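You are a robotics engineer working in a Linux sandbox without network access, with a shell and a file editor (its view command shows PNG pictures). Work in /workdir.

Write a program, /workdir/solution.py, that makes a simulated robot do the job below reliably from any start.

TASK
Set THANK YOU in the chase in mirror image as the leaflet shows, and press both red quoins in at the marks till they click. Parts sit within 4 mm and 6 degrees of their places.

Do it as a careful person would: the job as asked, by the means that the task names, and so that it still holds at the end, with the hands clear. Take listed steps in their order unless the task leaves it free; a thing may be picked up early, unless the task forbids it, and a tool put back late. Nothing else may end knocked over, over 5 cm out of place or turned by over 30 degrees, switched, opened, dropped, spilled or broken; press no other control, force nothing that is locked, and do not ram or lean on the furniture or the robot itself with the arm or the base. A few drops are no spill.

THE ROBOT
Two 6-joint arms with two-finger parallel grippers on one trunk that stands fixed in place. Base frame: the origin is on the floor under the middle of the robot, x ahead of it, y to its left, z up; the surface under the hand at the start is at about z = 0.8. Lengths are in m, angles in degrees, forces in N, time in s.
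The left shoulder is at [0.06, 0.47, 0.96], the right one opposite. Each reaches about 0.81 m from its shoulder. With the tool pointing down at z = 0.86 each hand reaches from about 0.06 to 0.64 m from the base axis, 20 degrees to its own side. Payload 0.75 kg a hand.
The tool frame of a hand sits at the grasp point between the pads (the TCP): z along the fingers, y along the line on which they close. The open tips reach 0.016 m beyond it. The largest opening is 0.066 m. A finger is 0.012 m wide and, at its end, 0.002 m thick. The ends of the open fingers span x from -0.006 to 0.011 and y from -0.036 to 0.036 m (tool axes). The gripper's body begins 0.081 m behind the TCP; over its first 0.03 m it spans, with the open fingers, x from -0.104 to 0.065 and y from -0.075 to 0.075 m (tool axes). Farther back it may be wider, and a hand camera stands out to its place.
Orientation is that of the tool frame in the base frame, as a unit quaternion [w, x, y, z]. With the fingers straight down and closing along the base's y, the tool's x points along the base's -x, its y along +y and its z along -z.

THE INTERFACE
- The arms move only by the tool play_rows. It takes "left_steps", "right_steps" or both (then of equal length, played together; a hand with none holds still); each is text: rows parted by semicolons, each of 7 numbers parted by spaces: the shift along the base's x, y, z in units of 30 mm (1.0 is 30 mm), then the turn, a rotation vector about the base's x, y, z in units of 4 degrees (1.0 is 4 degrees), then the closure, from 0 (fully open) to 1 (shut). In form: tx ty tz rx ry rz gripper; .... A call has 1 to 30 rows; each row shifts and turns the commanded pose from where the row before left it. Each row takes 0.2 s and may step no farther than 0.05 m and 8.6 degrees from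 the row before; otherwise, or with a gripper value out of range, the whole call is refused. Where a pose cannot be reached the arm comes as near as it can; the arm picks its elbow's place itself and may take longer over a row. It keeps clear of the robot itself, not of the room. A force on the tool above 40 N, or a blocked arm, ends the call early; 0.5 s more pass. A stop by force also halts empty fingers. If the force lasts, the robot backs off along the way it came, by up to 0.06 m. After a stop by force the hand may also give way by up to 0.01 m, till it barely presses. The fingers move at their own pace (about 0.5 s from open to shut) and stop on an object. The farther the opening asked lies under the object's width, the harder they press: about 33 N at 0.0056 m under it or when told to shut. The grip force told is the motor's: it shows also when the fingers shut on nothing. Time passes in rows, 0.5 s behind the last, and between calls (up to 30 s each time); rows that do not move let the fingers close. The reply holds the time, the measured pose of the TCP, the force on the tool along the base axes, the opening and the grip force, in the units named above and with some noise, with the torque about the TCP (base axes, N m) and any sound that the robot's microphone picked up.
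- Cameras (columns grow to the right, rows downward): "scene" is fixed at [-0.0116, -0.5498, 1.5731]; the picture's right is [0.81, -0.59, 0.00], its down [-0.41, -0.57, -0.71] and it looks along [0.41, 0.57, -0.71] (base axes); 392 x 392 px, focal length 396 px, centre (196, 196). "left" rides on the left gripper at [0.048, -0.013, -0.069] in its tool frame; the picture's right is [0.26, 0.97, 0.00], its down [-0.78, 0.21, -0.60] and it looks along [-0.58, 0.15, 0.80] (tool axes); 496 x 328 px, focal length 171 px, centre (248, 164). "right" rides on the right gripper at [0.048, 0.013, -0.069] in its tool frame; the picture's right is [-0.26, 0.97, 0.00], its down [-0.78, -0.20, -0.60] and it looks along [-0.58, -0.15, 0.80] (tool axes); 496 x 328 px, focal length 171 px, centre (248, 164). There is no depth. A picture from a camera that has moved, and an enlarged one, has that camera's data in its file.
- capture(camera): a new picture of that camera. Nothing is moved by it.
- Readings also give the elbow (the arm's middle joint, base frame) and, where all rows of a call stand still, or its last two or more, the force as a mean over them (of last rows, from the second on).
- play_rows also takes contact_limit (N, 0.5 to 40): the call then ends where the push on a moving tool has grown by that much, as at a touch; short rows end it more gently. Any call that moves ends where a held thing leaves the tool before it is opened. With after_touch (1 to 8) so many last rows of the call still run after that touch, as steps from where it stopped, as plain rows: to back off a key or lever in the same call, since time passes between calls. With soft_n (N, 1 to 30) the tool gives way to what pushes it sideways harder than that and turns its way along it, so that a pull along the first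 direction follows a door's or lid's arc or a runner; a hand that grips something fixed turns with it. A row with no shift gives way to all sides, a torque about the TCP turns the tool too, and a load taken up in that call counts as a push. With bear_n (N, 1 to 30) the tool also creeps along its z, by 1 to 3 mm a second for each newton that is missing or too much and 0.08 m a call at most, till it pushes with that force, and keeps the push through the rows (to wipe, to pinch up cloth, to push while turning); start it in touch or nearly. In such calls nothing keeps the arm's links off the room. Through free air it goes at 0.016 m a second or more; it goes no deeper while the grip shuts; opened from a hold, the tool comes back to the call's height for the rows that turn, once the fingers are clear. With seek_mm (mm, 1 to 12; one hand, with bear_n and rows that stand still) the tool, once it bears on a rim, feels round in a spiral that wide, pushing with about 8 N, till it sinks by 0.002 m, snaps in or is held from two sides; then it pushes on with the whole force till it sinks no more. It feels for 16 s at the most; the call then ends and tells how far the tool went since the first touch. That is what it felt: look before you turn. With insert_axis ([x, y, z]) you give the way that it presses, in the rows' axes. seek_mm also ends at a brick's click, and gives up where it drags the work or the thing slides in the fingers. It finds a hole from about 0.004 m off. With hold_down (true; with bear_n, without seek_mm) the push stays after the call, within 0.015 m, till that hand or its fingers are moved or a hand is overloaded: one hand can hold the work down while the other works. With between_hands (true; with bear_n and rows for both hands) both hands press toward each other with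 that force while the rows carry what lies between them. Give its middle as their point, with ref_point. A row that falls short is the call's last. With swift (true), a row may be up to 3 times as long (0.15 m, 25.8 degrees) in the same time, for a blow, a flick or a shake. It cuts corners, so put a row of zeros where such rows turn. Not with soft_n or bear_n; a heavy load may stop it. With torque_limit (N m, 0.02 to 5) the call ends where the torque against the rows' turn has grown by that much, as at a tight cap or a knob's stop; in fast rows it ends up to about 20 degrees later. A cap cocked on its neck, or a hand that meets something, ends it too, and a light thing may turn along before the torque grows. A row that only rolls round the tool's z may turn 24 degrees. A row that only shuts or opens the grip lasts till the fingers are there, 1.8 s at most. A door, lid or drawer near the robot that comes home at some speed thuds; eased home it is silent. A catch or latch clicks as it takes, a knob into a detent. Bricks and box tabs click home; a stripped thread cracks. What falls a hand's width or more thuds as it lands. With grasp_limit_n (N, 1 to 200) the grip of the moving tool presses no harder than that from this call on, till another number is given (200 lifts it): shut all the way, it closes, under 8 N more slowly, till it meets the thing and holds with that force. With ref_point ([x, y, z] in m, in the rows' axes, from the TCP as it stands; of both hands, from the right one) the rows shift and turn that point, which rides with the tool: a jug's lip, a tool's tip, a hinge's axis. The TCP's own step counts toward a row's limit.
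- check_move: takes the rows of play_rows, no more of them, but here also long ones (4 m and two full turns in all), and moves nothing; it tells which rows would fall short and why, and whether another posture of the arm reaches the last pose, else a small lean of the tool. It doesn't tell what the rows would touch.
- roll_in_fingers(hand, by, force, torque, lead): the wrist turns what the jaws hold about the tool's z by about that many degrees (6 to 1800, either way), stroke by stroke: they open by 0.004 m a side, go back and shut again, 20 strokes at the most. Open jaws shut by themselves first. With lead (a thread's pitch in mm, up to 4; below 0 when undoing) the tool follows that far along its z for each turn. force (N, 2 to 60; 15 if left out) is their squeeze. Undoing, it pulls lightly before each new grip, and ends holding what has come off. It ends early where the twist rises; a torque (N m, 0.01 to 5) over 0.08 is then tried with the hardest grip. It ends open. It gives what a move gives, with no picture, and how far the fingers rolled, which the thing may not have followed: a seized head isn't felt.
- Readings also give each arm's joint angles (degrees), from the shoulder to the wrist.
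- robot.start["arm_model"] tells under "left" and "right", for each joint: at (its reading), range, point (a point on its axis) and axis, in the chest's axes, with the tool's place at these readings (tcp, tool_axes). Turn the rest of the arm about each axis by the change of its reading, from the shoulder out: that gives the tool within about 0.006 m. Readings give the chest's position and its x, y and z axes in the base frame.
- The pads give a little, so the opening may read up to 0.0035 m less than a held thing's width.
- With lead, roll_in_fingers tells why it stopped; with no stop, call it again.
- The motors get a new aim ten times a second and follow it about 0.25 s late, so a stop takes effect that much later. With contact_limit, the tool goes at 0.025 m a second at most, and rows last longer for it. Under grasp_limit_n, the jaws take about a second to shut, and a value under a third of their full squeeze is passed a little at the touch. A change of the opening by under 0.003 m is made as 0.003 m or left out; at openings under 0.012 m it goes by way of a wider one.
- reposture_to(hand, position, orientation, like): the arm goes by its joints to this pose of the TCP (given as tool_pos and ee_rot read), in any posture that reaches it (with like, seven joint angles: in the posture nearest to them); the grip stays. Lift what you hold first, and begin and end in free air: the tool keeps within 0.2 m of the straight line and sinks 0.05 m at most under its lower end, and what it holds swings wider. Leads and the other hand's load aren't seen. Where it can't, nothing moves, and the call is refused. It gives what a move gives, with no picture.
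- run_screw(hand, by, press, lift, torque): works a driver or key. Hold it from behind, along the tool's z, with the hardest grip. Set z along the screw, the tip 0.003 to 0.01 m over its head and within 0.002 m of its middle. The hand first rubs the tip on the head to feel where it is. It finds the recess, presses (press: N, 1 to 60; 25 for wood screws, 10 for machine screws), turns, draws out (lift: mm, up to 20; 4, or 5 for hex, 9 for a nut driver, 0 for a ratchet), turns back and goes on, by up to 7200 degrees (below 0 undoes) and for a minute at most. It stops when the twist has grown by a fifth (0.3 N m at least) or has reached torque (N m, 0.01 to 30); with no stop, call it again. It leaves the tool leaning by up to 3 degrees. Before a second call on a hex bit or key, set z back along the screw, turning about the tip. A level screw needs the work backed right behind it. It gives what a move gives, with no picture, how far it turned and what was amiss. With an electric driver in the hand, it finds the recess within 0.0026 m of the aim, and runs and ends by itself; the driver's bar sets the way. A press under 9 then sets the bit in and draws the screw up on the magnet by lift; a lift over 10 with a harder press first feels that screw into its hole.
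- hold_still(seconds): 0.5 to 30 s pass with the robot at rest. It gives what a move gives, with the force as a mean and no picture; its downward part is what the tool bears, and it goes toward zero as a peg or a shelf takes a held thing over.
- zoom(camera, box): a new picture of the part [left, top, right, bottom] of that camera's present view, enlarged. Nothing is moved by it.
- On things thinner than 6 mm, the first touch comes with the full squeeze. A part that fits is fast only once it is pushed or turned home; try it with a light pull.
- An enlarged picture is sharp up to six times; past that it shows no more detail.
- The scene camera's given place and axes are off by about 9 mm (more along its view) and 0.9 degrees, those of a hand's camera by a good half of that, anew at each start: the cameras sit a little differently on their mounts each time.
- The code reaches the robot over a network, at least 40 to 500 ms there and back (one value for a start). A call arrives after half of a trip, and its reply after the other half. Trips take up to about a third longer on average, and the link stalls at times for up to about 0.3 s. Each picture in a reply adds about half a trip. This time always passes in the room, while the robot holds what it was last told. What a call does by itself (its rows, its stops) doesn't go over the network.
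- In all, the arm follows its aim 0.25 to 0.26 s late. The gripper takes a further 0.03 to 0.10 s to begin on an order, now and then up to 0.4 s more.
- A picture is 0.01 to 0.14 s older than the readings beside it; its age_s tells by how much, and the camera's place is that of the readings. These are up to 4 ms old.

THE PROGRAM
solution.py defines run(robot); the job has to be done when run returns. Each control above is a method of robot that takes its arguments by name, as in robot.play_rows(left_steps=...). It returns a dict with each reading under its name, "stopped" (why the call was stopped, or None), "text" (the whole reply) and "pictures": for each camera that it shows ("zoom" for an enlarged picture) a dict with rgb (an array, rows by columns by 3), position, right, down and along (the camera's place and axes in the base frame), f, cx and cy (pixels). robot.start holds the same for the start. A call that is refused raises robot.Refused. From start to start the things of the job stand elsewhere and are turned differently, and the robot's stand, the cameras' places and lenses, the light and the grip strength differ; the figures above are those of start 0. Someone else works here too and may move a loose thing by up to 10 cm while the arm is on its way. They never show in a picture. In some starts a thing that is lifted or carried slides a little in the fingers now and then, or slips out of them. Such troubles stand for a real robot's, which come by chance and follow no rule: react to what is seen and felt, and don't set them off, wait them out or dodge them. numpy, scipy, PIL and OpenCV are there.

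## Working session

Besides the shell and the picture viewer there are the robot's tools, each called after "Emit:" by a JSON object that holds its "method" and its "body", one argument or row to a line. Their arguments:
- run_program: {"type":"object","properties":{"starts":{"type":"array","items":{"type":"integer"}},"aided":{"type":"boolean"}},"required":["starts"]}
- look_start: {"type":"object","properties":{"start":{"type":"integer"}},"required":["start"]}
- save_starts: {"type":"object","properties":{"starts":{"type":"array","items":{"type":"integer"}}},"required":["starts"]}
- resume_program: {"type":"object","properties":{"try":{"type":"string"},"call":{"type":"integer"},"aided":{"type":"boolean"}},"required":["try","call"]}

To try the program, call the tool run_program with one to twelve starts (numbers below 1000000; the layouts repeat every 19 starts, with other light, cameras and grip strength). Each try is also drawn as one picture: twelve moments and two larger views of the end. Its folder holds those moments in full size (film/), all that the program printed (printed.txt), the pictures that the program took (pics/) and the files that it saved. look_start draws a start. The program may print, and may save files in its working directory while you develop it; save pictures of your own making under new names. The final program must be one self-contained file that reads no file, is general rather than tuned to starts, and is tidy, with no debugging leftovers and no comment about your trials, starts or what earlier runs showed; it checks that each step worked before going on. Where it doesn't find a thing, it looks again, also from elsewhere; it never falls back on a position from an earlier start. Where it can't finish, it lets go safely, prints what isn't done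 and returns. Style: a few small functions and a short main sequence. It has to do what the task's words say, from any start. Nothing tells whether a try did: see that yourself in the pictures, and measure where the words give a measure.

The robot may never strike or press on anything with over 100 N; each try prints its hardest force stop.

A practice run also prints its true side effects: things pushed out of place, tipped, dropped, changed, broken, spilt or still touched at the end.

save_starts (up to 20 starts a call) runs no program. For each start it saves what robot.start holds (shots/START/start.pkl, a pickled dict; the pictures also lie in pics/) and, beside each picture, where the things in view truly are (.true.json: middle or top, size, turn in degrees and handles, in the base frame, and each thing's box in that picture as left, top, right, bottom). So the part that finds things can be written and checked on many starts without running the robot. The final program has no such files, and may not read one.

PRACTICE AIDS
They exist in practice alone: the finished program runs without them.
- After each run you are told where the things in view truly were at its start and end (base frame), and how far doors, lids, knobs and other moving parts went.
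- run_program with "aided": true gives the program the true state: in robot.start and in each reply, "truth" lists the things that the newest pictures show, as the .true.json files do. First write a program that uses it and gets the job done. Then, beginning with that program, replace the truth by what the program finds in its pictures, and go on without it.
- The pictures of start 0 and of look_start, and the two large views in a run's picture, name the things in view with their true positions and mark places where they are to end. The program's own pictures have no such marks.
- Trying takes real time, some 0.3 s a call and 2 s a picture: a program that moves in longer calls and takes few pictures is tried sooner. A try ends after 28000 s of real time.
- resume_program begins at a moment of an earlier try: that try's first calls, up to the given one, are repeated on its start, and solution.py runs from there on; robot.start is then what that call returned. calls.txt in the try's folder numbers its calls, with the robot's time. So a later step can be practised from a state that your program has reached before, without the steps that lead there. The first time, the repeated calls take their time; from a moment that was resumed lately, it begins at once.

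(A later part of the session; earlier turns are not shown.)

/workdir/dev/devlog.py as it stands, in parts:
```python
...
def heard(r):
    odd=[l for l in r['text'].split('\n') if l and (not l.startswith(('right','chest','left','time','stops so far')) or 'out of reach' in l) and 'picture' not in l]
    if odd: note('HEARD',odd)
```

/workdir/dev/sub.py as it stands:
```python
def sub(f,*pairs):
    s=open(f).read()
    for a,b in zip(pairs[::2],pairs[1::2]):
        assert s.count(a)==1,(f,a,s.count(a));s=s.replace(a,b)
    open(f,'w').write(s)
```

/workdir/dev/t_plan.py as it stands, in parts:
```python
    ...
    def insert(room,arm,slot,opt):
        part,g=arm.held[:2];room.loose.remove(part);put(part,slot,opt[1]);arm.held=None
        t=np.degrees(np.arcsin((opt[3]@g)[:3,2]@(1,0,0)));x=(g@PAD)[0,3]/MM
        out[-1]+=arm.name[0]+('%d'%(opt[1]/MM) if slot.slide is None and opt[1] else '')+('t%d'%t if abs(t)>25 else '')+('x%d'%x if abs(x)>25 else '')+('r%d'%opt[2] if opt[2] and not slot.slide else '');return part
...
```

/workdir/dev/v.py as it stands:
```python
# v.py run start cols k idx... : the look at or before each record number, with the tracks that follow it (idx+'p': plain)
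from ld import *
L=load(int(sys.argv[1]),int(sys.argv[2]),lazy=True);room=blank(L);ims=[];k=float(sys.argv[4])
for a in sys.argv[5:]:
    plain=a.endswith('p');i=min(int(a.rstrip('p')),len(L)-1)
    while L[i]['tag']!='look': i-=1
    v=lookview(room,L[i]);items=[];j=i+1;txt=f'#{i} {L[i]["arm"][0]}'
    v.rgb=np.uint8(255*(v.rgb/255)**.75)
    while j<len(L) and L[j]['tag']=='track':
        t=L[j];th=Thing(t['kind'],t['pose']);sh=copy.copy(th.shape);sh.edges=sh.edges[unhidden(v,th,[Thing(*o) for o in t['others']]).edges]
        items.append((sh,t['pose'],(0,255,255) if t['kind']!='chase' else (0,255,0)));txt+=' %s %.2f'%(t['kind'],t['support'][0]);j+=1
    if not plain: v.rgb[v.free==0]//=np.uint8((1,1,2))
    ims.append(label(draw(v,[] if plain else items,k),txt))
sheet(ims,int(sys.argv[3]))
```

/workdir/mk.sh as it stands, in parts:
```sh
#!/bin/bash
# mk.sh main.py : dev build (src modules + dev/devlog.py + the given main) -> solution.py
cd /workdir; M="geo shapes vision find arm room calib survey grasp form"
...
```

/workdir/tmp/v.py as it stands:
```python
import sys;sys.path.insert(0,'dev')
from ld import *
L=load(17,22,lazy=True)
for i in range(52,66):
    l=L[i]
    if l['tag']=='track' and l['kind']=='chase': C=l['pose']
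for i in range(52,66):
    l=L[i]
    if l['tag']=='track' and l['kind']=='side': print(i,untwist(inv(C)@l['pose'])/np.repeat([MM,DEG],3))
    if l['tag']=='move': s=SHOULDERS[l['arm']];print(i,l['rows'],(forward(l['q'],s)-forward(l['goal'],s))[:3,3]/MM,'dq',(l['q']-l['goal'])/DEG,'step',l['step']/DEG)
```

View /workdir/runs/028_start143/film.png

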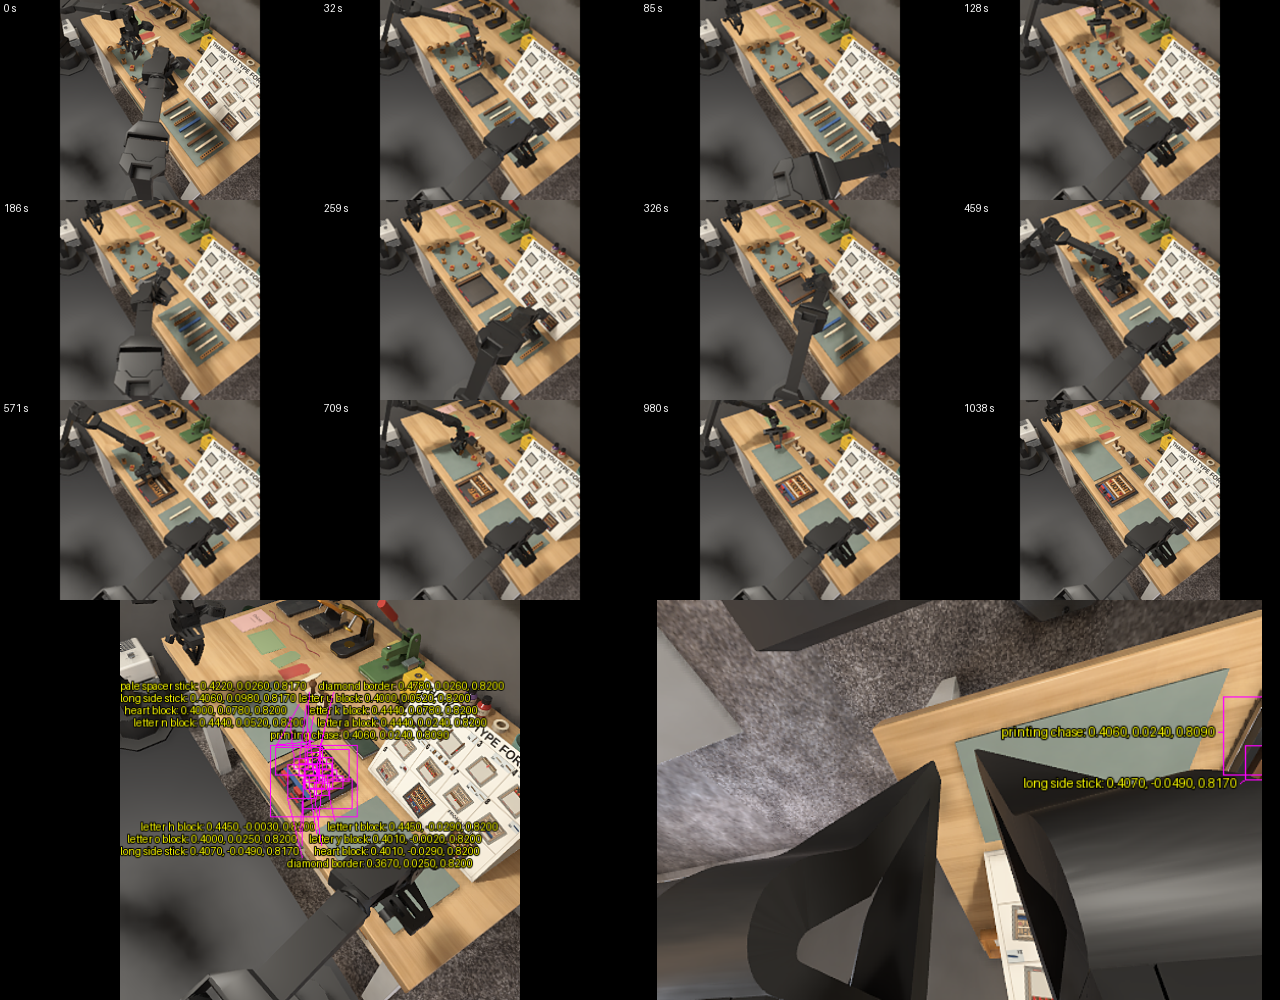

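```bash
cd /workdir && python3 - <<'EOF'
import sys;sys.path.insert(0,'dev')
from sub import sub
sub('dev/devlog.py',"and 'picture' not in l]","and 'picture' not in l and l!='taken' and 'of its own' not in l]")
EOF
sed -i '/HEARD (taken)/d;/of its own/d' runs/028_*/notes.txt
grep -E "inserted (spacer|border|blue)|plan (spacer|border)" runs/028_start135/notes.txt | cut -c1-150 | head -40; sed -n '/#13[0-9] /,/#240 /p' runs/028_start135/notes.txt | grep -v travel| cut -c1-150
```

```text
  308 #134 plan border right insert (4.329 1.787)
  324 #143 plan border right insert (0.920)
  349 #153 inserted border (3.142 0.014 0) rise 0.591 1.551 [ 1.5 -2.   4.1  0.1 -0.4  0.1]
  367 #164 plan spacer left insert (1.576 4.212 1.017 1.346)
  382 #169 plan spacer left insert (1.576 4.212 1.278 1.335)
  391 #178 plan spacer left insert (0.470)
  403 #188 inserted spacer (3.142 0.030 0) rise 3.764 3.837 [-1.4  3.9  6.8  0.1 -0.   0.5]
  433 #207 plan spacer left insert (1.546 4.150 0.558 1.629)
  450 #216 plan spacer left insert (0.100)
  468 #226 inserted spacer (3.142 0.026 0) rise 8.551 10.422 [-1.5 -2.3 12.5 -0.1  0.8 -0.3]
  474 #227 plan spacer left insert (0.384)
  490 #237 inserted spacer (3.142 0.026 0) rise 9.794 9.913 [-0.9  2.7 12.9  0.4 -0.  -0.2]
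  496 #238 plan spacer left insert (0.582)
  515 #248 inserted spacer (3.142 0.026 0) rise -10.976 20.388 [  2.7  -2.4   8.   -1.2 -13.4   0.5]
  523 #249 plan spacer left insert (1.316)
  535 #259 inserted spacer (3.142 0.026 0) rise 4.718 10.361 [-3.9 -1.  10.5 -0.8 -2.4 -0.9]
  542 #260 plan spacer left insert (1.865)
  554 #270 inserted spacer (3.142 0.026 0) rise 5.378 11.782 [-0.7 -3.1 11.6 -0.5  2.7  1.6]
  560 #271 plan spacer left insert (1.984)
  581 #281 inserted spacer (3.142 0.042 10) rise 6.135 9.474 [-1.3  4.1 10.3  0.2  1.7  1.3]
  587 #282 plan spacer left insert (2.244)
  605 #292 inserted spacer (3.142 0.026 0) rise 5.974 7.095 [-0.8 -3.2  9.5 -0.9 -0.4  0.1]
  642 #312 plan spacer right insert (1.548 4.148 1.780 4.046)
  664 #322 plan spacer right insert (1.933)
  691 #332 inserted spacer (3.142 0.038 0) rise 15.175 19.172 [ 3.1 -5.2 20.2 -0.8 -1.7  0.4]
  698 #333 plan spacer right insert (1.579)
  711 #343 inserted spacer (3.142 0.034 0) rise 16.533 21.036 [ 5.8 -6.1 21.8 -0.6 -1.9  0. ]
  718 #344 plan spacer right insert (1.840)
  732 #354 inserted spacer (3.142 0.034 0) rise 12.152 15.330 [ 2.7 -5.  16.7 -0.8 -1.3  0.1]
  739 #355 plan spacer right insert (2.354)
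  753 #365 inserted spacer (3.142 0.034 0) rise 10.878 12.767 [ 1.5 -5.3 14.8 -0.9 -0.7  0.2]
  760 #366 plan spacer right insert (2.856)
  773 #376 inserted spacer (3.142 0.034 0) rise 7.526 9.896 [ 2.  -4.4 11.7 -0.7 -1.   0.3]
  780 #377 plan spacer right insert (3.124)
  793 #387 inserted spacer (3.142 0.034 0) rise 1.801 3.511 [ 1.2 -1.8  5.7  0.1 -0.7  0.2]
 1005 #524 plan spacer left insert (2.922 0.976 3.535)
 1013 #528 plan spacer left insert (2.922 1.001 2.433)
 1114 #572 plan spacer right insert (2.922)
 1130 #582 plan spacer right insert (0.340)
 1148 #592 inserted spacer (3.142 0.053 15) rise 0.294 3.121 [-0.4 -6.5  3.2 -0.7 -1.3  0.4]
  307 #131 track chase [-0.4  0.5  0.5 -0.1 -0.3  0.3] 0.649 gain [0.] 
  308 #132 track side [ 0.2  0.6  0.3  1.2  0.1 -0.4] 0.644 gain [  1. -23. -52. -19. -43. -29. -80. -91. -15. -79. -56.] 
  308 #133 placed side [ 0.2  0.6  0.3  1.2  0.1 -0.4] 0.644 
  308 #134 state at call 101
  308 #134 ===== border 2
  308 #134 plan border right insert (4.329 1.787)
  318 #137 track border [ 0.8  0.3 -0.4 -0.2 -0.2  0.1] 0.633 gain [-1.] 
  321 #139 clasp border 13.000 [-2.   0.6  0.6 -0.3 -0.1 -0.3]
  324 #142 track border [-0.3  0.3 -0.4  0.2  0.7  0.1] 0.581 gain [  4. -79. -41. -42. -63.] 
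  324 #143 plan border right insert (0.920)
  340 #146 track border [ 0.4 -0.   0.1 -0.2  0.2  0. ] 0.578 gain [ -1. -78. -42. -45. -66.] 
  340 #147 track chase [ 0.8  0.6  0.8 -0.2 -0.3 -0.4] 0.662 gain [1.] 
  349 #151 track border [ 0.5  0.   0.4  0.1 -0.1 -0.1] 0.594 gain [  1. -51. -45. -44. -61.] 
  349 #152 track chase [-0.3 -0.5  0.2 -0.3 -0.  -0.3] 0.681 gain [1.] 
  349 #153 inserted border (3.142 0.014 0) rise 0.591 1.551 [ 1.5 -2.   4.1  0.1 -0.4  0.1]
  362 #157 track chase [ 0.2  0.7  1.  -0.3  0.1  0.4] 0.612 gain [2.] 
  365 #161 track chase [-0.9 -0.9  1.2 -0.4 -0.2 -0.2] 0.658 gain [1.] 
  366 #162 track border [-1.2  2.6  0.5  0.9  0.1 -0.1] 0.587 gain [  -7.  -73. -208.  -93. -198.  -79. -253. -230.  -80. -203. -211.] 
  366 #163 placed border [-1.2  2.6  0.5  0.9  0.1 -0.1] 0.587 
  366 #164 state at call 120
  366 #164 ===== spacer 3
  367 #164 plan spacer left insert (1.576 4.212 1.017 1.346)
  380 #168 track spacer [-0.  24.4  4.  -0.4  0.2  0.6] 0.625 gain [36.] JUMP1
  382 #169 plan spacer left insert (1.576 4.212 1.278 1.335)
  384 #172 track spacer [ 0.1  0.  -0.7 -0.6 -0.  -0.3] 0.606 gain [2.] 
  388 #174 clasp spacer 10.500 [ 2.9 -0.8 -1.4  0.2  0.2  0. ]
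  391 #177 track spacer [ 0.  -0.1  0.3  0.2 -0.1 -0. ] 0.441 gain [ 3. -9.  1. -7. -4.] 
  391 #178 plan spacer left insert (0.470)
  395 #181 track spacer [ 0.  -0.3  0.5  0.2 -0.2 -0.1] 0.478 gain [  4. -10.  -3.  -5.  -8.] 
  395 #182 track chase [ 0.8  0.2  0.5  0.   0.1 -0.2] 0.647 gain [1.] 
  403 #186 track spacer [-0.2 -0.   0.1  0.   0.1  0.1] 0.281 gain [14. -2.  1.  6.  6.] 
  403 #187 track chase [ 0.7  0.3  0.8  0.  -0.1  0.1] 0.693 gain [1.] 
  403 #188 inserted spacer (3.142 0.030 0) rise 3.764 3.837 [-1.4  3.9  6.8  0.1 -0.   0.5]
  413 #192 track chase [-0.7  0.3  0.4 -0.1 -0.1 -0.1] 0.626 gain [6.] 
  422 #196 track chase [ 0.1 -0.6  0.8  0.  -0.1  0.2] 0.587 gain [0.] 
  423 #197 track spacer [ 5.7  3.9  6.2  0.8 -5.3  1.3] 0.551 gain [ 23.  25.  24.  11.   2.  -4. -21. -51. -16.  -8. -28.] JUMP2
  423 #198 placed spacer [ 5.7  3.9  6.2  0.8 -5.3  1.3] 0.551 JUMPED
  428 #201 track chase [ 0.5  0.3  0.3 -0.3  0.  -0.4] 0.546 gain [1.] 
  430 #205 track chase [-0.7 -0.5  0.2 -0.1 -0.2  0.1] 0.516 gain [1.] 
  431 #206 track spacer [ 4.2  3.   8.4  0.2 -8.7  0.2] 0.523 gain [ 46.  68.  96.  16.   4.   0. -33. -66.   4. -32. -38.] JUMP3
  431 #207 placed spacer [ 4.2  3.   8.4  0.2 -8.7  0.2] 0.523 JUMPED
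  431 #207 TROUBLE the spacer part does not stand as it should
  433 #207 plan spacer left insert (1.546 4.150 0.558 1.629)
  443 #210 track spacer [-0.3  0.4 -0.  -1.7  0.2  0. ] 0.550 gain [6.] 
  446 #212 clasp spacer 10.500 [ 0.9 -0.8 -3.1  0.3  0.1 -0. ]
  450 #215 track spacer [-0.1 -0.4  0.7  0.2  0.2 -0.1] 0.402 gain [  9. -16.  -5.  -4. -11.] 
  450 #216 plan spacer left insert (0.100)
  459 #219 track spacer [ 0.   0.4 -0.8 -0.3  0.   0.1] 0.448 gain [  7. -20. -11.  -1. -10.] 
  459 #220 track chase [ 0.   0.2  0.9 -0.  -0.2  0.2] 0.683 gain [0.] 
  468 #224 track spacer [-0.  -0.2  0.2  0.1 -0.1 -0.4] 0.317 gain [ 12. -15.  -9.  13.   1.] 
  468 #225 track chase [ 0.9  0.2  0.5 -0.  -0.1 -0.1] 0.704 gain [0.] 
  468 #226 inserted spacer (3.142 0.026 0) rise 8.551 10.422 [-1.5 -2.3 12.5 -0.1  0.8 -0.3]
  473 #227 TROUBLE the spacer part did not go in
  474 #227 plan spacer left insert (0.384)
  482 #230 track spacer [ 0.1 -0.  -0.4 -0.1 -0.7 -0.6] 0.299 gain [  8. -20. -10.   8.  -5.] 
  482 #231 track chase [-1.2  0.1  0.6  0.  -0.2  0. ] 0.628 gain [-0.] 
  490 #235 track spacer [-0.1 -0.1 -0.  -0.1 -0.1 -0.8] 0.351 gain [  9. -19. -12.   7.   3.] 
  490 #236 track chase [ 0.4  0.3  0.5 -0.1 -0.2  0. ] 0.628 gain [0.] 
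  490 #237 inserted spacer (3.142 0.026 0) rise 9.794 9.913 [-0.9  2.7 12.9  0.4 -0.  -0.2]
  495 #238 TROUBLE the spacer part did not go in
  496 #238 plan spacer left insert (0.582)
  505 #241 track spacer [ 0.   0.1  0.1  0.1 -0.2  0.1] 0.272 gain [ 12. -13.  -9.  14.   1.] 
  505 #242 track chase [ 0.8  0.4  0.9  0.2 -0.3  0. ] 0.671 gain [-0.] 
  515 #246 track spacer [  5.1   0.3  -5.3  -0.2 -14.7   0.6] 0.531 gain [ 14. -17.  -9.  18.   4.] JUMP4
  515 #247 track chase [ 0.2 -0.6  0.2 -0.1 -0.2 -0.2] 0.702 gain [-1.] 
  515 #248 inserted spacer (3.142 0.026 0) rise -10.976 20.388 [  2.7  -2.4   8.   -1.2 -13.4   0.5]
  522 #249 TROUBLE the spacer part did not go in
  523 #249 plan spacer left insert (1.316)
  526 #252 track spacer [ 0.9  0.   0.2  0.3  0.3 -0.1] 0.495 gain [  3. -18.  -8.  -8. -15.] 
  526 #253 track chase [-0.2  0.1  0.9 -0.1  0.   0.3] 0.665 gain [0.] 
  535 #257 track spacer [ 0.3 -0.  -0.7  0.  -2.9 -1.4] 0.423 gain [  6. -17.  -8.   7.  -2.] 
  535 #258 track chase [ 0.4  0.5  0.4 -0.1 -0.2 -0.2] 0.657 gain [-0.] 
  535 #259 inserted spacer (3.142 0.026 0) rise 4.718 10.361 [-3.9 -1.  10.5 -0.8 -2.4 -0.9]
  541 #260 TROUBLE the spacer part did not go in
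  542 #260 plan spacer left insert (1.865)
  545 #263 track spacer [-0.1  0.3 -0.1 -0.1 -2.  -1.5] 0.361 gain [ 10. -12.  -4.   9.  -2.] 
  545 #264 track chase [-0.6 -0.9  0.8 -0.1  0.   0.3] 0.667 gain [-1.] 
  554 #268 track spacer [-0.2  0.2 -0.  -0.2 -0.1 -0.6] 0.272 gain [  8. -15.  -7.  12.   0.] 
  554 #269 track chase [ 0.9  0.1  0.5  0.  -0.2 -0.4] 0.666 gain [-2.] 
  554 #270 inserted spacer (3.142 0.026 0) rise 5.378 11.782 [-0.7 -3.1 11.6 -0.5  2.7  1.6]
  559 #271 TROUBLE the spacer part did not go in
  560 #271 plan spacer left insert (1.984)
  571 #274 track spacer [ 1.3 -0.3  1.6  0.5 -2.9 -1.7] 0.419 gain [ 9. -8. -2.  9. -1.] 
  571 #275 track chase [-1.4  0.1  0.8 -0.1 -0.2  0.1] 0.650 gain [0.] 
  581 #279 track spacer [ 0.8 -0.1 -0.2  0.1 -0.9 -0.6] 0.218 gain [12. -8. -3.  9. -0.] 
  581 #280 track chase [-0.1  0.2  0.6 -0.2 -0.2  0.1] 0.729 gain [0.] 
  581 #281 inserted spacer (3.142 0.042 10) rise 6.135 9.474 [-1.3  4.1 10.3  0.2  1.7  1.3]
  586 #282 TROUBLE the spacer part did not go in
  587 #282 plan spacer left insert (2.244)
  597 #285 track spacer [ 0.1  0.3 -0.8 -0.3 -0.5 -0.8] 0.226 gain [ 10. -10.  -5.  13.   1.] 
  597 #286 track chase [ 0.3 -0.2  1.  -0.1  0.   0.1] 0.677 gain [0.] 
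  605 #290 track spacer [ 0.2  0.2 -1.3 -0.3 -1.1 -0.9] 0.345 gain [ 12. -17.  -9.   9.  -2.] 
  605 #291 track chase [ 1.   0.3  0.6 -0.1 -0.2  0. ] 0.654 gain [1.] 
  605 #292 inserted spacer (3.142 0.026 0) rise 5.974 7.095 [-0.8 -3.2  9.5 -0.9 -0.4  0.1]
  614 #296 track chase [-1.2 -0.4  0.4 -0.2  0.  -0.3] 0.576 gain [0.] 
  618 #300 track chase [-0.3  0.1  0.5 -0.1 -0.1  0.1] 0.621 gain [0.] 
  618 #301 track spacer [0.3 3.2 8.5 0.2 8.7 0.8] 0.520 gain [ 20.   1. -14.  13.  31. -17. -33. -31.  -5. -22. -31.] JUMP5
  618 #302 placed spacer [0.3 3.2 8.5 0.2 8.7 0.8] 0.520 JUMPED
  629 #305 track chase [ 0.2  0.2  0.4  0.   0.  -0. ] 0.601 gain [1.] 
  637 #309 track chase [-0.  -0.3  0.5 -0.1 -0.1 -0. ] 0.661 gain [0.] 
  638 #310 track spacer [-7.3  3.2  9.7  0.5  8.9  0.8] 0.603 gain [ 42.   4.  -9.  55.  82. -16. -51. -73.  -9. -25. -40.] JUMP5
  638 #311 placed spacer [-7.3  3.2  9.7  0.5  8.9  0.8] 0.603 JUMPED
  638 #311 TROUBLE the spacer part does not stand as it should
  642 #312 plan spacer right insert (1.548 4.148 1.780 4.046)
  657 #316 track spacer [-0.1  0.3 -0.8  0.   0.1 -0.5] 0.709 gain [0.] 
  660 #318 clasp spacer 10.500 [-2.4  1.2  1.4 -0.3 -0.2 -0. ]
  664 #321 track spacer [-0.1  0.5  0.6 -0.2 -0.   0.5] 0.607 gain [  5. -23. -15.  -8. -16.] 
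  664 #322 plan spacer right insert (1.933)
  681 #325 track spacer [ 0.1 -0.1 -0.2 -0.1  0.  -0.1] 0.557 gain [  1. -22. -11. -17. -23.] 
  681 #326 track chase [ 0.3  0.4  1.2  0.1 -0.1  0.1] 0.643 gain [0.] 
  691 #330 track spacer [-0.   0.1 -0.1 -0.1 -0.   0.1] 0.563 gain [  0. -15. -12. -12. -19.] 
  691 #331 track chase [-0.3 -0.1  1.   0.1 -0.2  0. ] 0.718 gain [0.] 
  691 #332 inserted spacer (3.142 0.038 0) rise 15.175 19.172 [ 3.1 -5.2 20.2 -0.8 -1.7  0.4]
  697 #333 TROUBLE the spacer part did not go in
  698 #333 plan spacer right insert (1.579)
  701 #336 track spacer [ 0.1  0.2 -0.1 -0.1  0.1  0.1] 0.604 gain [  0. -24. -18. -18. -25.] 
  701 #337 track chase [-0.3 -0.1  0.8 -0.2 -0.2  0.1] 0.667 gain [-0.] 
  711 #341 track spacer [ 0.  -0.  -0.4 -0.   0.1 -0. ] 0.562 gain [  0. -17. -14. -13. -20.] 
  711 #342 track chase [ 0.3  0.4  0.9  0.1 -0.2 -0.2] 0.703 gain [0.] 
  711 #343 inserted spacer (3.142 0.034 0) rise 16.533 21.036 [ 5.8 -6.1 21.8 -0.6 -1.9  0. ]
  717 #344 TROUBLE the spacer part did not go in
  718 #344 plan spacer right insert (1.840)
  721 #347 track spacer [-0.   0.2  0.1 -0.2  0.1  0.1] 0.579 gain [  2. -22. -15. -16. -22.] 
  721 #348 track chase [-0.2 -0.4  1.  -0.  -0.2  0.1] 0.675 gain [0.] 
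  732 #352 track spacer [-0.   0.1 -0.2 -0.1 -0.1  0.1] 0.554 gain [  0. -15. -13. -11. -18.] 
  732 #353 track chase [ 0.4  0.1  0.9  0.  -0.1 -0. ] 0.708 gain [0.] 
  732 #354 inserted spacer (3.142 0.034 0) rise 12.152 15.330 [ 2.7 -5.  16.7 -0.8 -1.3  0.1]
  738 #355 TROUBLE the spacer part did not go in
  739 #355 plan spacer right insert (2.354)
  742 #358 track spacer [ 0.1  0.1 -0.1 -0.1 -0.  -0.1] 0.590 gain [  0. -22. -15. -16. -25.] 
  742 #359 track chase [-0.5  0.4  1.   0.1 -0.1  0. ] 0.661 gain [1.] 
  752 #363 track spacer [ 0.   0.  -0.3 -0.1  0.4 -0.1] 0.502 gain [  1. -13. -12. -11. -16.] 
  753 #364 track chase [ 0.2 -0.4  1.1  0.1 -0.2 -0. ] 0.713 gain [1.] 
  753 #365 inserted spacer (3.142 0.034 0) rise 10.878 12.767 [ 1.5 -5.3 14.8 -0.9 -0.7  0.2]
  758 #366 TROUBLE the spacer part did not go in
  760 #366 plan spacer right insert (2.856)
  762 #369 track spacer [ 0.  -0.  -0.5 -0.   0.5 -0.2] 0.585 gain [  1. -22. -13. -20. -25.] 
  762 #370 track chase [-0.2 -0.2  1.   0.  -0.1  0.1] 0.673 gain [0.] 
  773 #374 track spacer [ 0.  -0.1 -0.6  0.1  0.5 -0.3] 0.514 gain [  1. -10.  -9.  -9. -15.] 
  773 #375 track chase [ 0.5  0.2  0.9  0.1 -0.1 -0.2] 0.718 gain [0.] 
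  773 #376 inserted spacer (3.142 0.034 0) rise 7.526 9.896 [ 2.  -4.4 11.7 -0.7 -1.   0.3]
  779 #377 TROUBLE the spacer part did not go in
  780 #377 plan spacer right insert (3.124)
  783 #380 track spacer [-0.1  0.1 -0.6 -0.   0.9 -0.3] 0.584 gain [  1. -21. -12. -19. -24.] 
  783 #381 track chase [-0.1 -0.9  0.8 -0.2 -0.2  0.1] 0.678 gain [1.] 
  793 #385 track spacer [ 0.  -0.1 -0.4  0.1  0.5 -0.3] 0.504 gain [  1. -10.  -9. -10. -16.] 
  793 #386 track chase [-0.3  0.8  1.   0.  -0.1 -0.1] 0.706 gain [0.] 
  793 #387 inserted spacer (3.142 0.034 0) rise 1.801 3.511 [ 1.2 -1.8  5.7  0.1 -0.7  0.2]
  807 #391 track chase [-0.2  0.   1.1 -0.2 -0.1  0.2] 0.528 gain [1.] 
  809 #395 track chase [-0.4 -0.5  1.4 -0.2 -0.   0. ] 0.518 gain [0.] 
  810 #396 track spacer [-0.   2.4  0.1 -0.7  0.   0.6] 0.712 gain [ -4.  -6. -11.  -9. -24.  -6. -49. -74. -53. -39. -61.] 
  810 #397 placed spacer [-0.   2.4  0.1 -0.7  0.   0.6] 0.712 
  810 #398 state at call 258
  811 #398 ===== T 4
  811 #398 plan T left insert (0.069)
  824 #402 track T [-0.   0.1 -0.1 -0.   0.2 -0.1] 0.650 gain [0.] 
  824 #403 glyph T 61.809 () -28.243
  828 #404 clasp T 34.100 [ 1.8 -1.1  0.   0.1  0.1  0.1]
  832 #407 track T [-0.6  0.2 -0.1 -0.2 -0.1  0. ] 0.578 gain [  3. -26. -19. -23. -38.] 
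  832 #408 plan T left insert (0.430)
  841 #411 track T [-0.5 -0.2 -0.2  0.2 -0.9  0. ] 0.558 gain [  3. -21. -18. -21. -24.] 
  841 #412 track chase [ 0.7  0.2  0.8 -0.  -0.2 -0. ] 0.605 gain [-0.] 
  850 #416 track T [-0.1 -0.2  0.3  0.2  0.5  0. ] 0.540 gain [  1. -22. -14. -14. -26.] 
  850 #417 track chase [-0.4  0.1  0.8  0.1  0.1 -0.2] 0.594 gain [0.] 
  850 #418 inserted T (0.000 0.049 0) rise -0.353 0.207 [ 0.3  4.   2.9 -0.1  1.2  0.3]
  855 #421 track chase [-0.  -0.1  0.6  0.  -0.3  0. ] 0.573 gain [0.] 
  855 #422 track T [ 0.5  3.6 -0.1 -0.3  0.2 -0.2] 0.530 gain [  4. -48. -46. -22. -42. -30. -49. -35. -16. -46. -36.] 
< truncated lines 208-236 >
...918 #467 track chase [ 1.  -0.7 -0.8  0.   0.1  0.1] 0.627 gain [3.] 
  918 #468 inserted A (0.000 0.049 0) rise 2.888 3.201 [-1.7  2.2  6.   0.2 -0.4 -0.1]
  922 #471 track chase [-1.3  0.8  0.7  0.1  0.1 -0.1] 0.684 gain [1.] 
  923 #472 track A [-0.2  0.8 -0.  -0.2  0.1  0.5] 0.550 gain [  3. -25. -46. -54. -49. -27. -81. -64. -24. -75. -68.] 
  923 #473 placed A [-0.2  0.8 -0.  -0.2  0.1  0.5] 0.550 
  923 #474 state at call 299
  923 #474 ===== N 7
  923 #474 plan N left insert (0.000)
  927 #477 track N [-0.7  0.  -0.6  0.1 -0.3  0.3] 0.496 gain [2.] 
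  927 #478 glyph N 38.564 () 0.167
  931 #479 clasp N 34.100 [-0.2 -0.1  0.6  0.2 -0.4 -0.2]
  934 #482 track N [ 0.4  0.2  0.9 -0.1 -0.1  0.1] 0.506 gain [ -1. -26. -19. -23. -32.] 
  934 #483 plan N left insert (0.000)
  951 #486 track N [ 1.3 -0.2  1.   0.  -0.3 -0.2] 0.571 gain [  1. -20. -17. -22. -32.] 
  951 #487 track chase [-0.2  0.   0.8  0.1 -0.2 -0.1] 0.726 gain [0.] 
  960 #491 track N [ 0.4 -0.   0.1  0.   0.2 -0.1] 0.505 gain [  2. -21. -14. -15. -24.] 
  960 #492 track chase [ 0.4  0.3  0.8  0.3 -0.  -0.1] 0.727 gain [-2.] 
  960 #493 inserted N (0.000 0.049 0) rise -1.173 -0.976 [-1.5  1.9  1.9 -0.1  0.3  0.3]
  965 #496 track chase [-0.  -0.3  0.8  0.1 -0.1  0.1] 0.728 gain [-0.] 
  965 #497 track N [ 0.1  1.8 -0.1 -0.1 -0.1  0.1] 0.489 gain [  2. -38. -43. -24. -37. -31. -68. -53. -17. -60. -48.] 
  965 #498 placed N [ 0.1  1.8 -0.1 -0.1 -0.1  0.1] 0.489 
  965 #499 state at call 313
  965 #499 ===== K 8
  965 #499 plan K left insert (0.020)
  970 #502 track K [ 0.7  0.1 -0.2 -0.1 -0.4  0.2] 0.621 gain [0.] 
  970 #503 glyph K 67.426 () -69.947
  974 #504 clasp K 34.100 [ 1.   0.4  1.5 -0.2  0.3 -0. ]
  977 #507 track K [ 0.  -0.   0.9 -0.1 -0.4  0.2] 0.590 gain [  0. -45. -22. -27. -43.] 
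  977 #508 plan K left insert (0.073)
  984 #511 track K [ 0.2  0.1  0.9  0.  -0.4 -0.1] 0.487 gain [  4. -31. -18. -21. -26.] 
  984 #512 track chase [-0.4 -0.2  0.4 -0.1 -0.1 -0.1] 0.696 gain [0.] 
  999 #516 track K [ 0.6  0.1  1.4 -0.1 -0.7 -0.1] 0.535 gain [  1. -20.  -4. -16. -31.] 
  999 #517 track chase [ 0.2  0.2  0.7 -0.  -0.   0. ] 0.669 gain [-1.] 
  999 #518 inserted K (0.000 0.049 0) rise 0.413 0.810 [ 0.7  2.7  3.6  0.1 -0.7 -0.1]
 1004 #521 track chase [-0.1 -0.1  0.4 -0.1 -0.  -0. ] 0.684 gain [-1.] 
 1004 #522 track K [ 0.3  1.6  0.  -0.3  0.1 -0. ] 0.503 gain [  1. -16. -70. -40. -48. -22. -77. -53. -13. -64. -56.] 
 1004 #523 placed K [ 0.3  1.6  0.  -0.3  0.1 -0. ] 0.503 
 1004 #524 state at call 326
 1004 #524 ===== spacer 9
 1005 #524 plan spacer left insert (2.922 0.976 3.535)
 1013 #527 track spacer [ 9.8 -3.6 -0.8 14.1 -1.9 -0.6] 0.671 gain [16.] JUMP1
 1013 #528 plan spacer left insert (2.922 1.001 2.433)
 1020 #531 track spacer [-0.6 -0.1  0.   0.  -0.3  0.1] 0.289 gain [-1.] 
 1024 #533 clasp spacer 1.500 [-0.3  0.2 -1.4  0.   0.  -0.1]
 1027 #534 TROUBLE the fingers missed the spacer part
 1044 #544 gather missing (spacer) unsure ()
 1062 #550 gather missing (spacer) unsure ()
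 1079 #556 gather missing (spacer) unsure ()
 1095 #562 gather missing (spacer) unsure ()
 1114 #572 gather missing () unsure ()
 1114 #572 gather missing () unsure ()
 1114 #572 gather missing () unsure ()
 1114 #572 gather missing () unsure ()
 1114 #572 plan spacer right insert (2.922)
 1123 #576 track spacer [ 0.   0.  -0.3  0.3  0.   0.1] 0.694 gain [0.] 
 1127 #578 clasp spacer 10.500 [ 0.4 -0.6  1.9 10.3  0.2 -0.1]
 1130 #581 track spacer [ 0.   0.4  1.2 -0.2 -0.9  0.5] 0.414 gain [12. -8. -7.  3. -5.] 
 1130 #582 plan spacer right insert (0.340)
 1137 #585 track spacer [-0.  -0.1 -0.1 -0.   0.1 -0.1] 0.401 gain [ 8. -7. -1.  1. -5.] 
 1137 #586 track chase [-1.4  0.2  1.6  0.  -0.   0.4] 0.646 gain [1.] 
 1148 #590 track spacer [ 0.   0.3  1.1 -0.2 -1.1  0.5] 0.534 gain [  7. -10.  -8.   0.  -6.] 
 1148 #591 track chase [-0.3 -1.5 -1.1 -0.2 -0.  -0.1] 0.623 gain [6.] 
 1148 #592 inserted spacer (3.142 0.053 15) rise 0.294 3.121 [-0.4 -6.5  3.2 -0.7 -1.3  0.4]
 1160 #595 track spacer [ 0.   0.2  0.6 -0.1 -0.5  0.3] 0.394 gain [ 6. -2. -1. 13.  4.] 
 1160 #596 track chase [-4.7  6.   0.9  0.7 -0.1 -2.3] 0.642 gain [19.] JUMP1
 1160 #597 TROUBLE the chase is not where it was
 1172 #601 chase [ 0.3964 -0.0119  1.0672] [0.4133 0.0729 0.8039] (0.551 0.178 89.471)
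 1177 #604 chase [ 0.3282 -0.0205  1.0713] [0.4157 0.0667 0.8231] (0.526 0.219 84.751)
 1181 #607 chase [0.2103 0.0337 1.0423] [0.4163 0.0708 0.8077] (0.423 0.417 88.757)
 1186 #610 chase [ 0.4793 -0.0979  1.0604] [0.4201 0.0652 0.8076] (0.546 0.044 113.632)
 1186 #610 plan spacer right insert (0.906)
 1190 #613 track spacer [-0.   0.2  0.5 -0.1 -0.1  0.1] 0.398 gain [ 9.  1.  1.  5. -4.] 
 1190 #614 track chase [-0.  -5.7  1.   0.1 -0.  -0.6] 0.560 gain [7.] 
 1200 #618 track spacer [ 0.   0.1  0.3 -0.2 -0.1  0. ] 0.579 gain [  1. -15.  -8.  -7. -14.] 
 1200 #619 track chase [-0.  -0.   1.6  0.5  0.2 -0.2] 0.603 gain [12.] 
 1200 #620 inserted spacer (3.142 0.053 15) rise 9.787 13.001 [ 6.6 -5.6 13.4 -0.7 -1.4  0.1]
 1206 #621 TROUBLE the spacer part did not go in
 1207 #621 plan spacer right insert (1.037)
 1210 #624 track spacer [ 0.   0.1 -0.1 -0.   0.1  0.1] 0.563 gain [ -0. -12.  -7.  -9. -15.] 
 1210 #625 track chase [-8.6  0.3  1.2  0.  -0.   0.1] 0.638 gain [-6.] 
 1222 #629 track spacer [ 0.   0.2  0.5 -0.2 -0.2  0.2] 0.599 gain [  2. -17. -13.  -6. -15.] 
 1222 #630 track chase [-0.2 -0.1  1.9  0.4 -0.2  0.1] 0.627 gain [2.] 
 1222 #631 inserted spacer (3.142 0.053 15) rise 2.255 4.949 [ 1.  -6.2  5.2 -0.3 -1.  -0.5]
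 1232 #634 track spacer [-0.  -0.2 -0.6  0.1  0.3 -0.3] 0.389 gain [ 8. -3. -4. 13.  7.] 
 1232 #635 track chase [-2.7  2.3  1.1  0.3 -0.  -0.6] 0.639 gain [2.] 
 1232 #636 slid 8.563 11.046
 1240 #639 track spacer [-0.  -0.3 -0.6  0.1  0.3 -0.2] 0.386 gain [ 8. -3. -2. 14.  7.] 
 1240 #640 track chase [-3.9  3.8  1.   0.4 -0.   1.2] 0.625 gain [-5.] 
 1240 #641 slid 8.926 10.161
 1246 #644 track spacer [ 0.   0.2  0.4 -0.1 -0.3  0.2] 0.416 gain [ 6. -4. -3. 12.  5.] 
 1246 #645 track chase [-5.2  6.   0.7  0.5  0.5  0.8] 0.608 gain [9.] 
 1246 #646 slid 7.699 11.462
 1257 #647 TROUBLE the spacer part can't be pushed home
 1258 #647 plan spacer right insert (1.838)
 1260 #650 track spacer [ 0.   0.3  1.1 -0.2 -0.2  0.1] 0.448 gain [ 8. -1. -1.  4. -5.] 
 1260 #651 track chase [-1.   0.7  1.   0.1 -0.   0.6] 0.609 gain [1.] 
 1268 #655 track spacer [-0.   0.1  0.3 -0.2  0.2 -0.2] 0.499 gain [  5. -13. -10.   1.  -9.] 
 1268 #656 track chase [-0.3  0.5  2.4  0.5 -0.1 -0. ] 0.590 gain [1.] 
 1268 #657 inserted spacer (3.142 0.053 15) rise -2.895 -2.093 [ 0.8 -2.3 -0.1  0.2 -0.2 -0.4]
 1277 #660 track spacer [-0.  -0.1 -0.2 -0.   0.1 -0. ] 0.388 gain [ 5. -5. -4. 10.  1.] 
 1277 #661 track chase [-2.3  1.1 -0.4  0.2  0.   1.2] 0.592 gain [3.] 
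 1277 #662 slid 7.867 8.354
 1283 #665 track spacer [ 0.   0.4  1.5 -0.3 -1.3  0.7] 0.530 gain [ 8. -6. -5.  7. -1.] 
 1283 #666 track chase [-3.3  3.7 -1.4  0.2  0.5  0.8] 0.569 gain [9.] 
 1283 #667 slid 6.508 10.215
 1291 #670 track spacer [ 0.   0.2  0.7 -0.2  0.1 -0.1] 0.363 gain [ 9. -8. -6.  4. -2.] 
 1291 #671 track chase [-6.1  7.9  0.9  0.6 -0.1  2.4] 0.638 gain [8.] 
 1291 #672 slid 6.503 10.989
 1301 #673 TROUBLE the spacer part can't be pushed home
 1302 #673 plan spacer right set_down (3.916)
 1307 #676 track spacer [ 0.   0.3  1.3 -0.2 -1.4  0.7] 0.483 gain [ 10. -11.  -7.   1.  -6.] 
 1313 #681 track spacer [-0.9  1.1 -0.2  0.1 -0.   1.4] 0.659 gain [  0. -43. -37.] 
 1313 #682 plan spacer right insert (1.815)
 1315 #685 track spacer [-0.1 -0.2  0.  -0.  -0.1 -0.1] 0.603 gain [0.] 
 1319 #687 clasp spacer 10.500 [-0.6 -0.9 -0.1 -0.   0.   0. ]
 1321 #690 track spacer [ 0.3  0.  -0.1  0.1 -0.2  0.2] 0.579 gain [  0. -22. -13. -15. -24.] 
 1321 #691 plan spacer right insert (1.379)
 1327 #694 track spacer [ 0.3 -0.  -0.2  0.2 -0.1  0.2] 0.617 gain [  1. -20. -12. -18. -23.] 
 1327 #695 track chase [ 0.3  0.5  1.3  0.1 -0.1 -0.2] 0.576 gain [1.] 
 1338 #699 track spacer [ 0.2  0.1  0.   0.2 -0.4  0.5] 0.686 gain [  1. -19. -14. -13. -20.] 
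 1338 #700 track chase [-0.5 -0.1  2.6  0.7 -0.2  0.1] 0.589 gain [1.] 
 1338 #701 inserted spacer (3.142 0.053 15) rise -1.274 0.018 [-0.4 -5.   1.1  0.4 -0.5 -0.1]
 1349 #704 track spacer [ 0.  -0.   0.1 -0.  -0.5  0.2] 0.594 gain [  0.  -9.  -8.  -3. -10.] 
 1349 #705 track chase [-5.   5.2 -0.6  0.2  0.6  0.5] 0.566 gain [-5.] 
 1349 #706 slid 10.495 11.320
 1356 #709 track spacer [ 0.3 -0.1 -0.2  0.1 -0.4  0.2] 0.650 gain [  1. -17. -14. -11. -19.] 
 1356 #710 track chase [-5.   8.4 -0.   0.6  2.1 -0.8] 0.576 gain [17.] JUMP1
 1356 #711 TROUBLE the chase is not where it was
 1364 #715 chase [ 0.4402 -0.0383  1.0492] [0.469  0.1193 0.7732] (0.483 0.261 117.138)
 1368 #718 chase [0.2685 0.0639 1.0516] [0.4728 0.1047 0.7715] (0.452 0.224 91.559)
 1371 #721 chase [0.4016 0.077  1.0602] [ 0.4484 -0.008   0.8048] (0.119 0.484 11.644)
 1374 #724 chase [ 0.4769 -0.1352  1.0306] [0.4589 0.0992 0.8047] (0.415 0.358 123.322)
 1378 #727 chase [0.4574 0.0167 1.0727] [0.4562 0.1114 0.8017] (0.541 0.101 94.673)
 1384 #730 chase [0.2544 0.0379 1.0329] [0.4661 0.1069 0.7799] (0.506 0.262 98.433)
 1388 #733 chase [ 0.5146 -0.0954  1.0387] [0.4588 0.1031 0.8008] (0.449 0.330 117.402)
 1392 #736 chase [0.3104 0.1161 1.0551] [0.4582 0.1167 0.7846] (0.496 0.239 88.445)
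 1393 #736 plan spacer right hand_over (3.581)
 1398 #739 track spacer [ 0.2 -0.  -0.4  0.  -0.1  0.3] 0.612 gain [  1. -22. -13. -12. -24.] 
 1403 #744 track spacer [ 0.2  0.4 -0.9  0.5 -0.1  0. ] 0.610 gain [-0.] 
 1406 #746 clasp spacer 10.500 [0.1 0.3 0.4 0.1 0.  0.1]
 1410 #747 plan spacer left insert (0.200)
 1416 #751 track spacer [ 0.4  0.2  0.8 -0.3 -0.4  0.3] 0.413 gain [ 6. -6. -1. -5. -4.] 
 1416 #752 track chase [-0.3  1.   2.   0.3  0.2 -1.2] 0.592 gain [4.] 
 1425 #756 track spacer [ 0.4  0.1  0.3 -0.1 -0.6  0.5] 0.617 gain [  1.  -9.  -0.  -8. -13.] 
 1425 #757 track chase [-4.  -0.4  1.5  0.4  0.1 -0.2] 0.602 gain [4.] 
 1425 #758 inserted spacer (3.142 0.053 15) rise 19.489 24.252 [-1.5  0.4 25.6 -1.3  2.1  0.4]
 1430 #759 TROUBLE the spacer part did not go in
 1431 #759 plan spacer left insert (0.406)
 1432 #762 track spacer [ 0.8  0.2  0.4 -0.  -0.6  0.4] 0.386 gain [ 7. -5.  1. -3. -5.] 
 1432 #763 track chase [ 0.2  0.4  2.1  0.2  0.1 -0. ] 0.599 gain [3.] 
 1440 #767 track spacer [ 0.8  0.1  0.3  0.  -0.7  0.5] 0.615 gain [  2.  -9.   0.  -7. -12.] 
 1440 #768 track chase [-1.1 -0.6  1.5  0.4  0.2  0.2] 0.641 gain [1.] 
 1440 #769 inserted spacer (3.142 0.053 15) rise 18.860 22.819 [-4.1  0.6 24.5 -1.2  1.7  0.1]
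 1444 #770 TROUBLE the spacer part did not go in
 1445 #770 plan spacer left insert (0.555)
 1447 #773 track spacer [ 0.7  0.5  0.7 -0.1 -0.6  0.4] 0.441 gain [ 5. -7. -2. -4. -6.] 
 1447 #774 track chase [ 0.   0.8  2.2  0.3 -0.2 -0.5] 0.592 gain [3.] 
 1455 #778 track spacer [ 0.7  0.3  0.8 -0.2 -0.8  0.5] 0.597 gain [  3.  -9.  -0.  -6. -11.] 
 1455 #779 track chase [ 0.1 -0.5  1.7  0.3  0.   0.2] 0.625 gain [6.] 
 1455 #780 inserted spacer (3.142 0.053 15) rise 18.495 22.280 [-3.8 -0.2 24.2 -1.2  1.6  0. ]
 1459 #781 TROUBLE the spacer part did not go in
 1459 #781 plan spacer left insert (0.800)
 1461 #784 track spacer [-0.7  0.1  0.2 -0.2 -0.3  0.3] 0.425 gain [ 5. -7. -1. -4. -6.] 
 1461 #785 track chase [0.2 0.4 2.2 0.2 0.2 0.3] 0.578 gain [4.] 
 1468 #789 track spacer [ 1.1  0.2  0.7 -0.1 -0.9  0.6] 0.632 gain [  3. -10.  -2.  -7. -11.] 
 1468 #790 track chase [-0.3 -0.8  1.7  0.3  0.2  0. ] 0.595 gain [1.] 
 1468 #791 inserted spacer (3.142 0.053 15) rise 18.424 21.700 [-2.2  1.2 23.5 -1.   1.4  0.2]
 1472 #792 TROUBLE the spacer part did not go in
 1472 #792 plan spacer left insert (0.989)
 1474 #795 track spacer [ 1.1  0.2  1.  -0.2 -0.9  0.5] 0.443 gain [ 5. -6. -2. -1. -7.] 
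 1474 #796 track chase [ 0.8  0.5  2.2  0.3  0.  -0.2] 0.592 gain [2.] 
 1481 #800 track spacer [-0.8  0.3  0.  -0.1 -0.4  0.7] 0.606 gain [  3.  -9.  -2.  -6. -11.] 
 1481 #801 track chase [-0.7 -0.3  1.5  0.3  0.  -0. ] 0.617 gain [6.] 
 1481 #802 inserted spacer (3.142 0.053 15) rise 16.341 22.034 [-5.8 -0.3 23.  -1.1  2.6  0.5]
 1485 #803 TROUBLE the spacer part did not go in
 1486 #803 plan spacer left insert (1.519)
 1487 #806 track spacer [-0.6  0.2  0.4 -0.3 -0.4  0.5] 0.397 gain [ 6. -6. -1. -3. -5.] 
 1487 #807 track chase [-0.8  0.4  2.1  0.2  0.2  0.3] 0.595 gain [8.] 
 1495 #811 track spacer [-0.   0.4  0.5 -0.2 -0.7  0.7] 0.592 gain [  3. -10.  -3.  -5. -11.] 
 1495 #812 track chase [ 0.4 -0.2  1.5  0.3  0.2  0.1] 0.650 gain [1.] 
 1495 #813 inserted spacer (3.142 0.053 15) rise 16.898 21.030 [-4.4  0.3 22.6 -1.1  1.8  0.2]
 1498 #814 TROUBLE the spacer part did not go in
 1499 #814 plan spacer left insert (1.450)
 1501 #817 track spacer [ 0.3  0.4  1.  -0.4 -0.6  0.4] 0.400 gain [ 7. -5.  0. -1. -3.] 
 1501 #818 track chase [ 1.9  0.2  2.1  0.2 -0.1 -0.5] 0.605 gain [3.] 
 1507 #822 track spacer [-0.   0.6  1.1 -0.4 -0.7  0.7] 0.579 gain [  5.  -9.  -2.  -4. -10.] 
 1507 #823 track chase [-1.8  0.1  1.4  0.2 -0.1 -0.2] 0.611 gain [2.] 
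 1507 #824 inserted spacer (3.142 0.053 15) rise 16.915 21.312 [-3.8  0.3 22.8 -1.1  1.9  0.3]
 1511 #825 TROUBLE the spacer part did not go in
 1512 #825 plan spacer left insert (1.725)
 1514 #828 track spacer [-0.1  0.6  1.3 -0.6 -0.6  0.4] 0.427 gain [ 8. -5. -0. -0. -4.] 
 1514 #829 track chase [-1.2  0.2  2.   0.2 -0.2  0.1] 0.584 gain [7.] 
 1521 #833 track spacer [ 0.2  0.7  1.2 -0.4 -0.7  0.6] 0.629 gain [  4. -10.  -4.  -4.  -9.] 
 1521 #834 track chase [ 0.8 -0.4  1.7  0.3 -0.   0.2] 0.641 gain [2.] 
 1521 #835 inserted spacer (3.142 0.053 15) rise 16.267 19.437 [-5.4  0.7 21.4 -0.9  1.4  0.1]
 1526 #836 TROUBLE the spacer part did not go in
 1526 #836 plan spacer left insert (1.925)
 1528 #839 track spacer [-0.9  0.8  1.3 -0.7 -0.5  0.5] 0.432 gain [11. -4.  0.  2. -2.] 
 1528 #840 track chase [-0.5  0.6  1.9  0.3 -0.1 -0. ] 0.609 gain [3.] 
 1536 #844 track spacer [-0.5  0.9  1.4 -0.6 -0.4  0.6] 0.574 gain [ 8. -7. -1.  2. -6.] 
 1536 #845 track chase [-0.1 -0.6  1.4  0.4  0.1  0.2] 0.619 gain [1.] 
 1536 #846 inserted spacer (3.142 0.053 15) rise 16.302 20.023 [-4.7  0.4 21.8 -1.   1.6  0. ]
 1541 #847 TROUBLE the spacer part did not go in
 1542 #847 Traceback (most recent call last):
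  File "solution.py", line 1782, in run
    while len(room.placed)<PARTS: set_next(room);snapshot(room)
                                  ~~~~~~~~^^^^^^
  File "solution.py", line 1774, in set_next
    raise Failure(f"no {slot.kind} part got to its place")
<run_path>.Failure: no spacer part got to its place

 1546 #850 track spacer [ 0.7  0.3  0.7 -0.1 -0.8  0.3] 0.631 gain [ 1. -6. -3. -4. -9.] 
 1546 #851 track chase [ 1.8  0.2 -1.1  0.3 -0.   0.1] 0.532 gain [3.] 
 1551 #855 track spacer [ 0.5  0.3  1.  -0.3 -1.   0.6] 0.515 gain [ 6. -7.  1. -2. -6.] 
 1551 #856 track chase [-0.6  2.6  0.6 -0.1  0.   0.1] 0.486 gain [0.] 
```

```bash
cd /workdir && cat > nt.sh <<'EOF'
#!/bin/bash
# nt.sh run start from to [regex] : notes between two record numbers
awk -v a=$3 -v b=$4 '{n=substr($2,2)+0} n>=a&&n<=b' runs/$(printf %03d $1)_start$2/notes.txt | grep -E "${5:-.}" | grep -v travel | sed -E 's/^ *[0-9]+ //; s/ +/ /g; s/\[ /[/g' | cut -c1-${W:-120} | head -${N:-60}
EOF
chmod +x nt.sh; python3 dev/v.py 28 135 3 0.85 161 181 186 205 224 246 309 330 352
```

```text
(no output)
```

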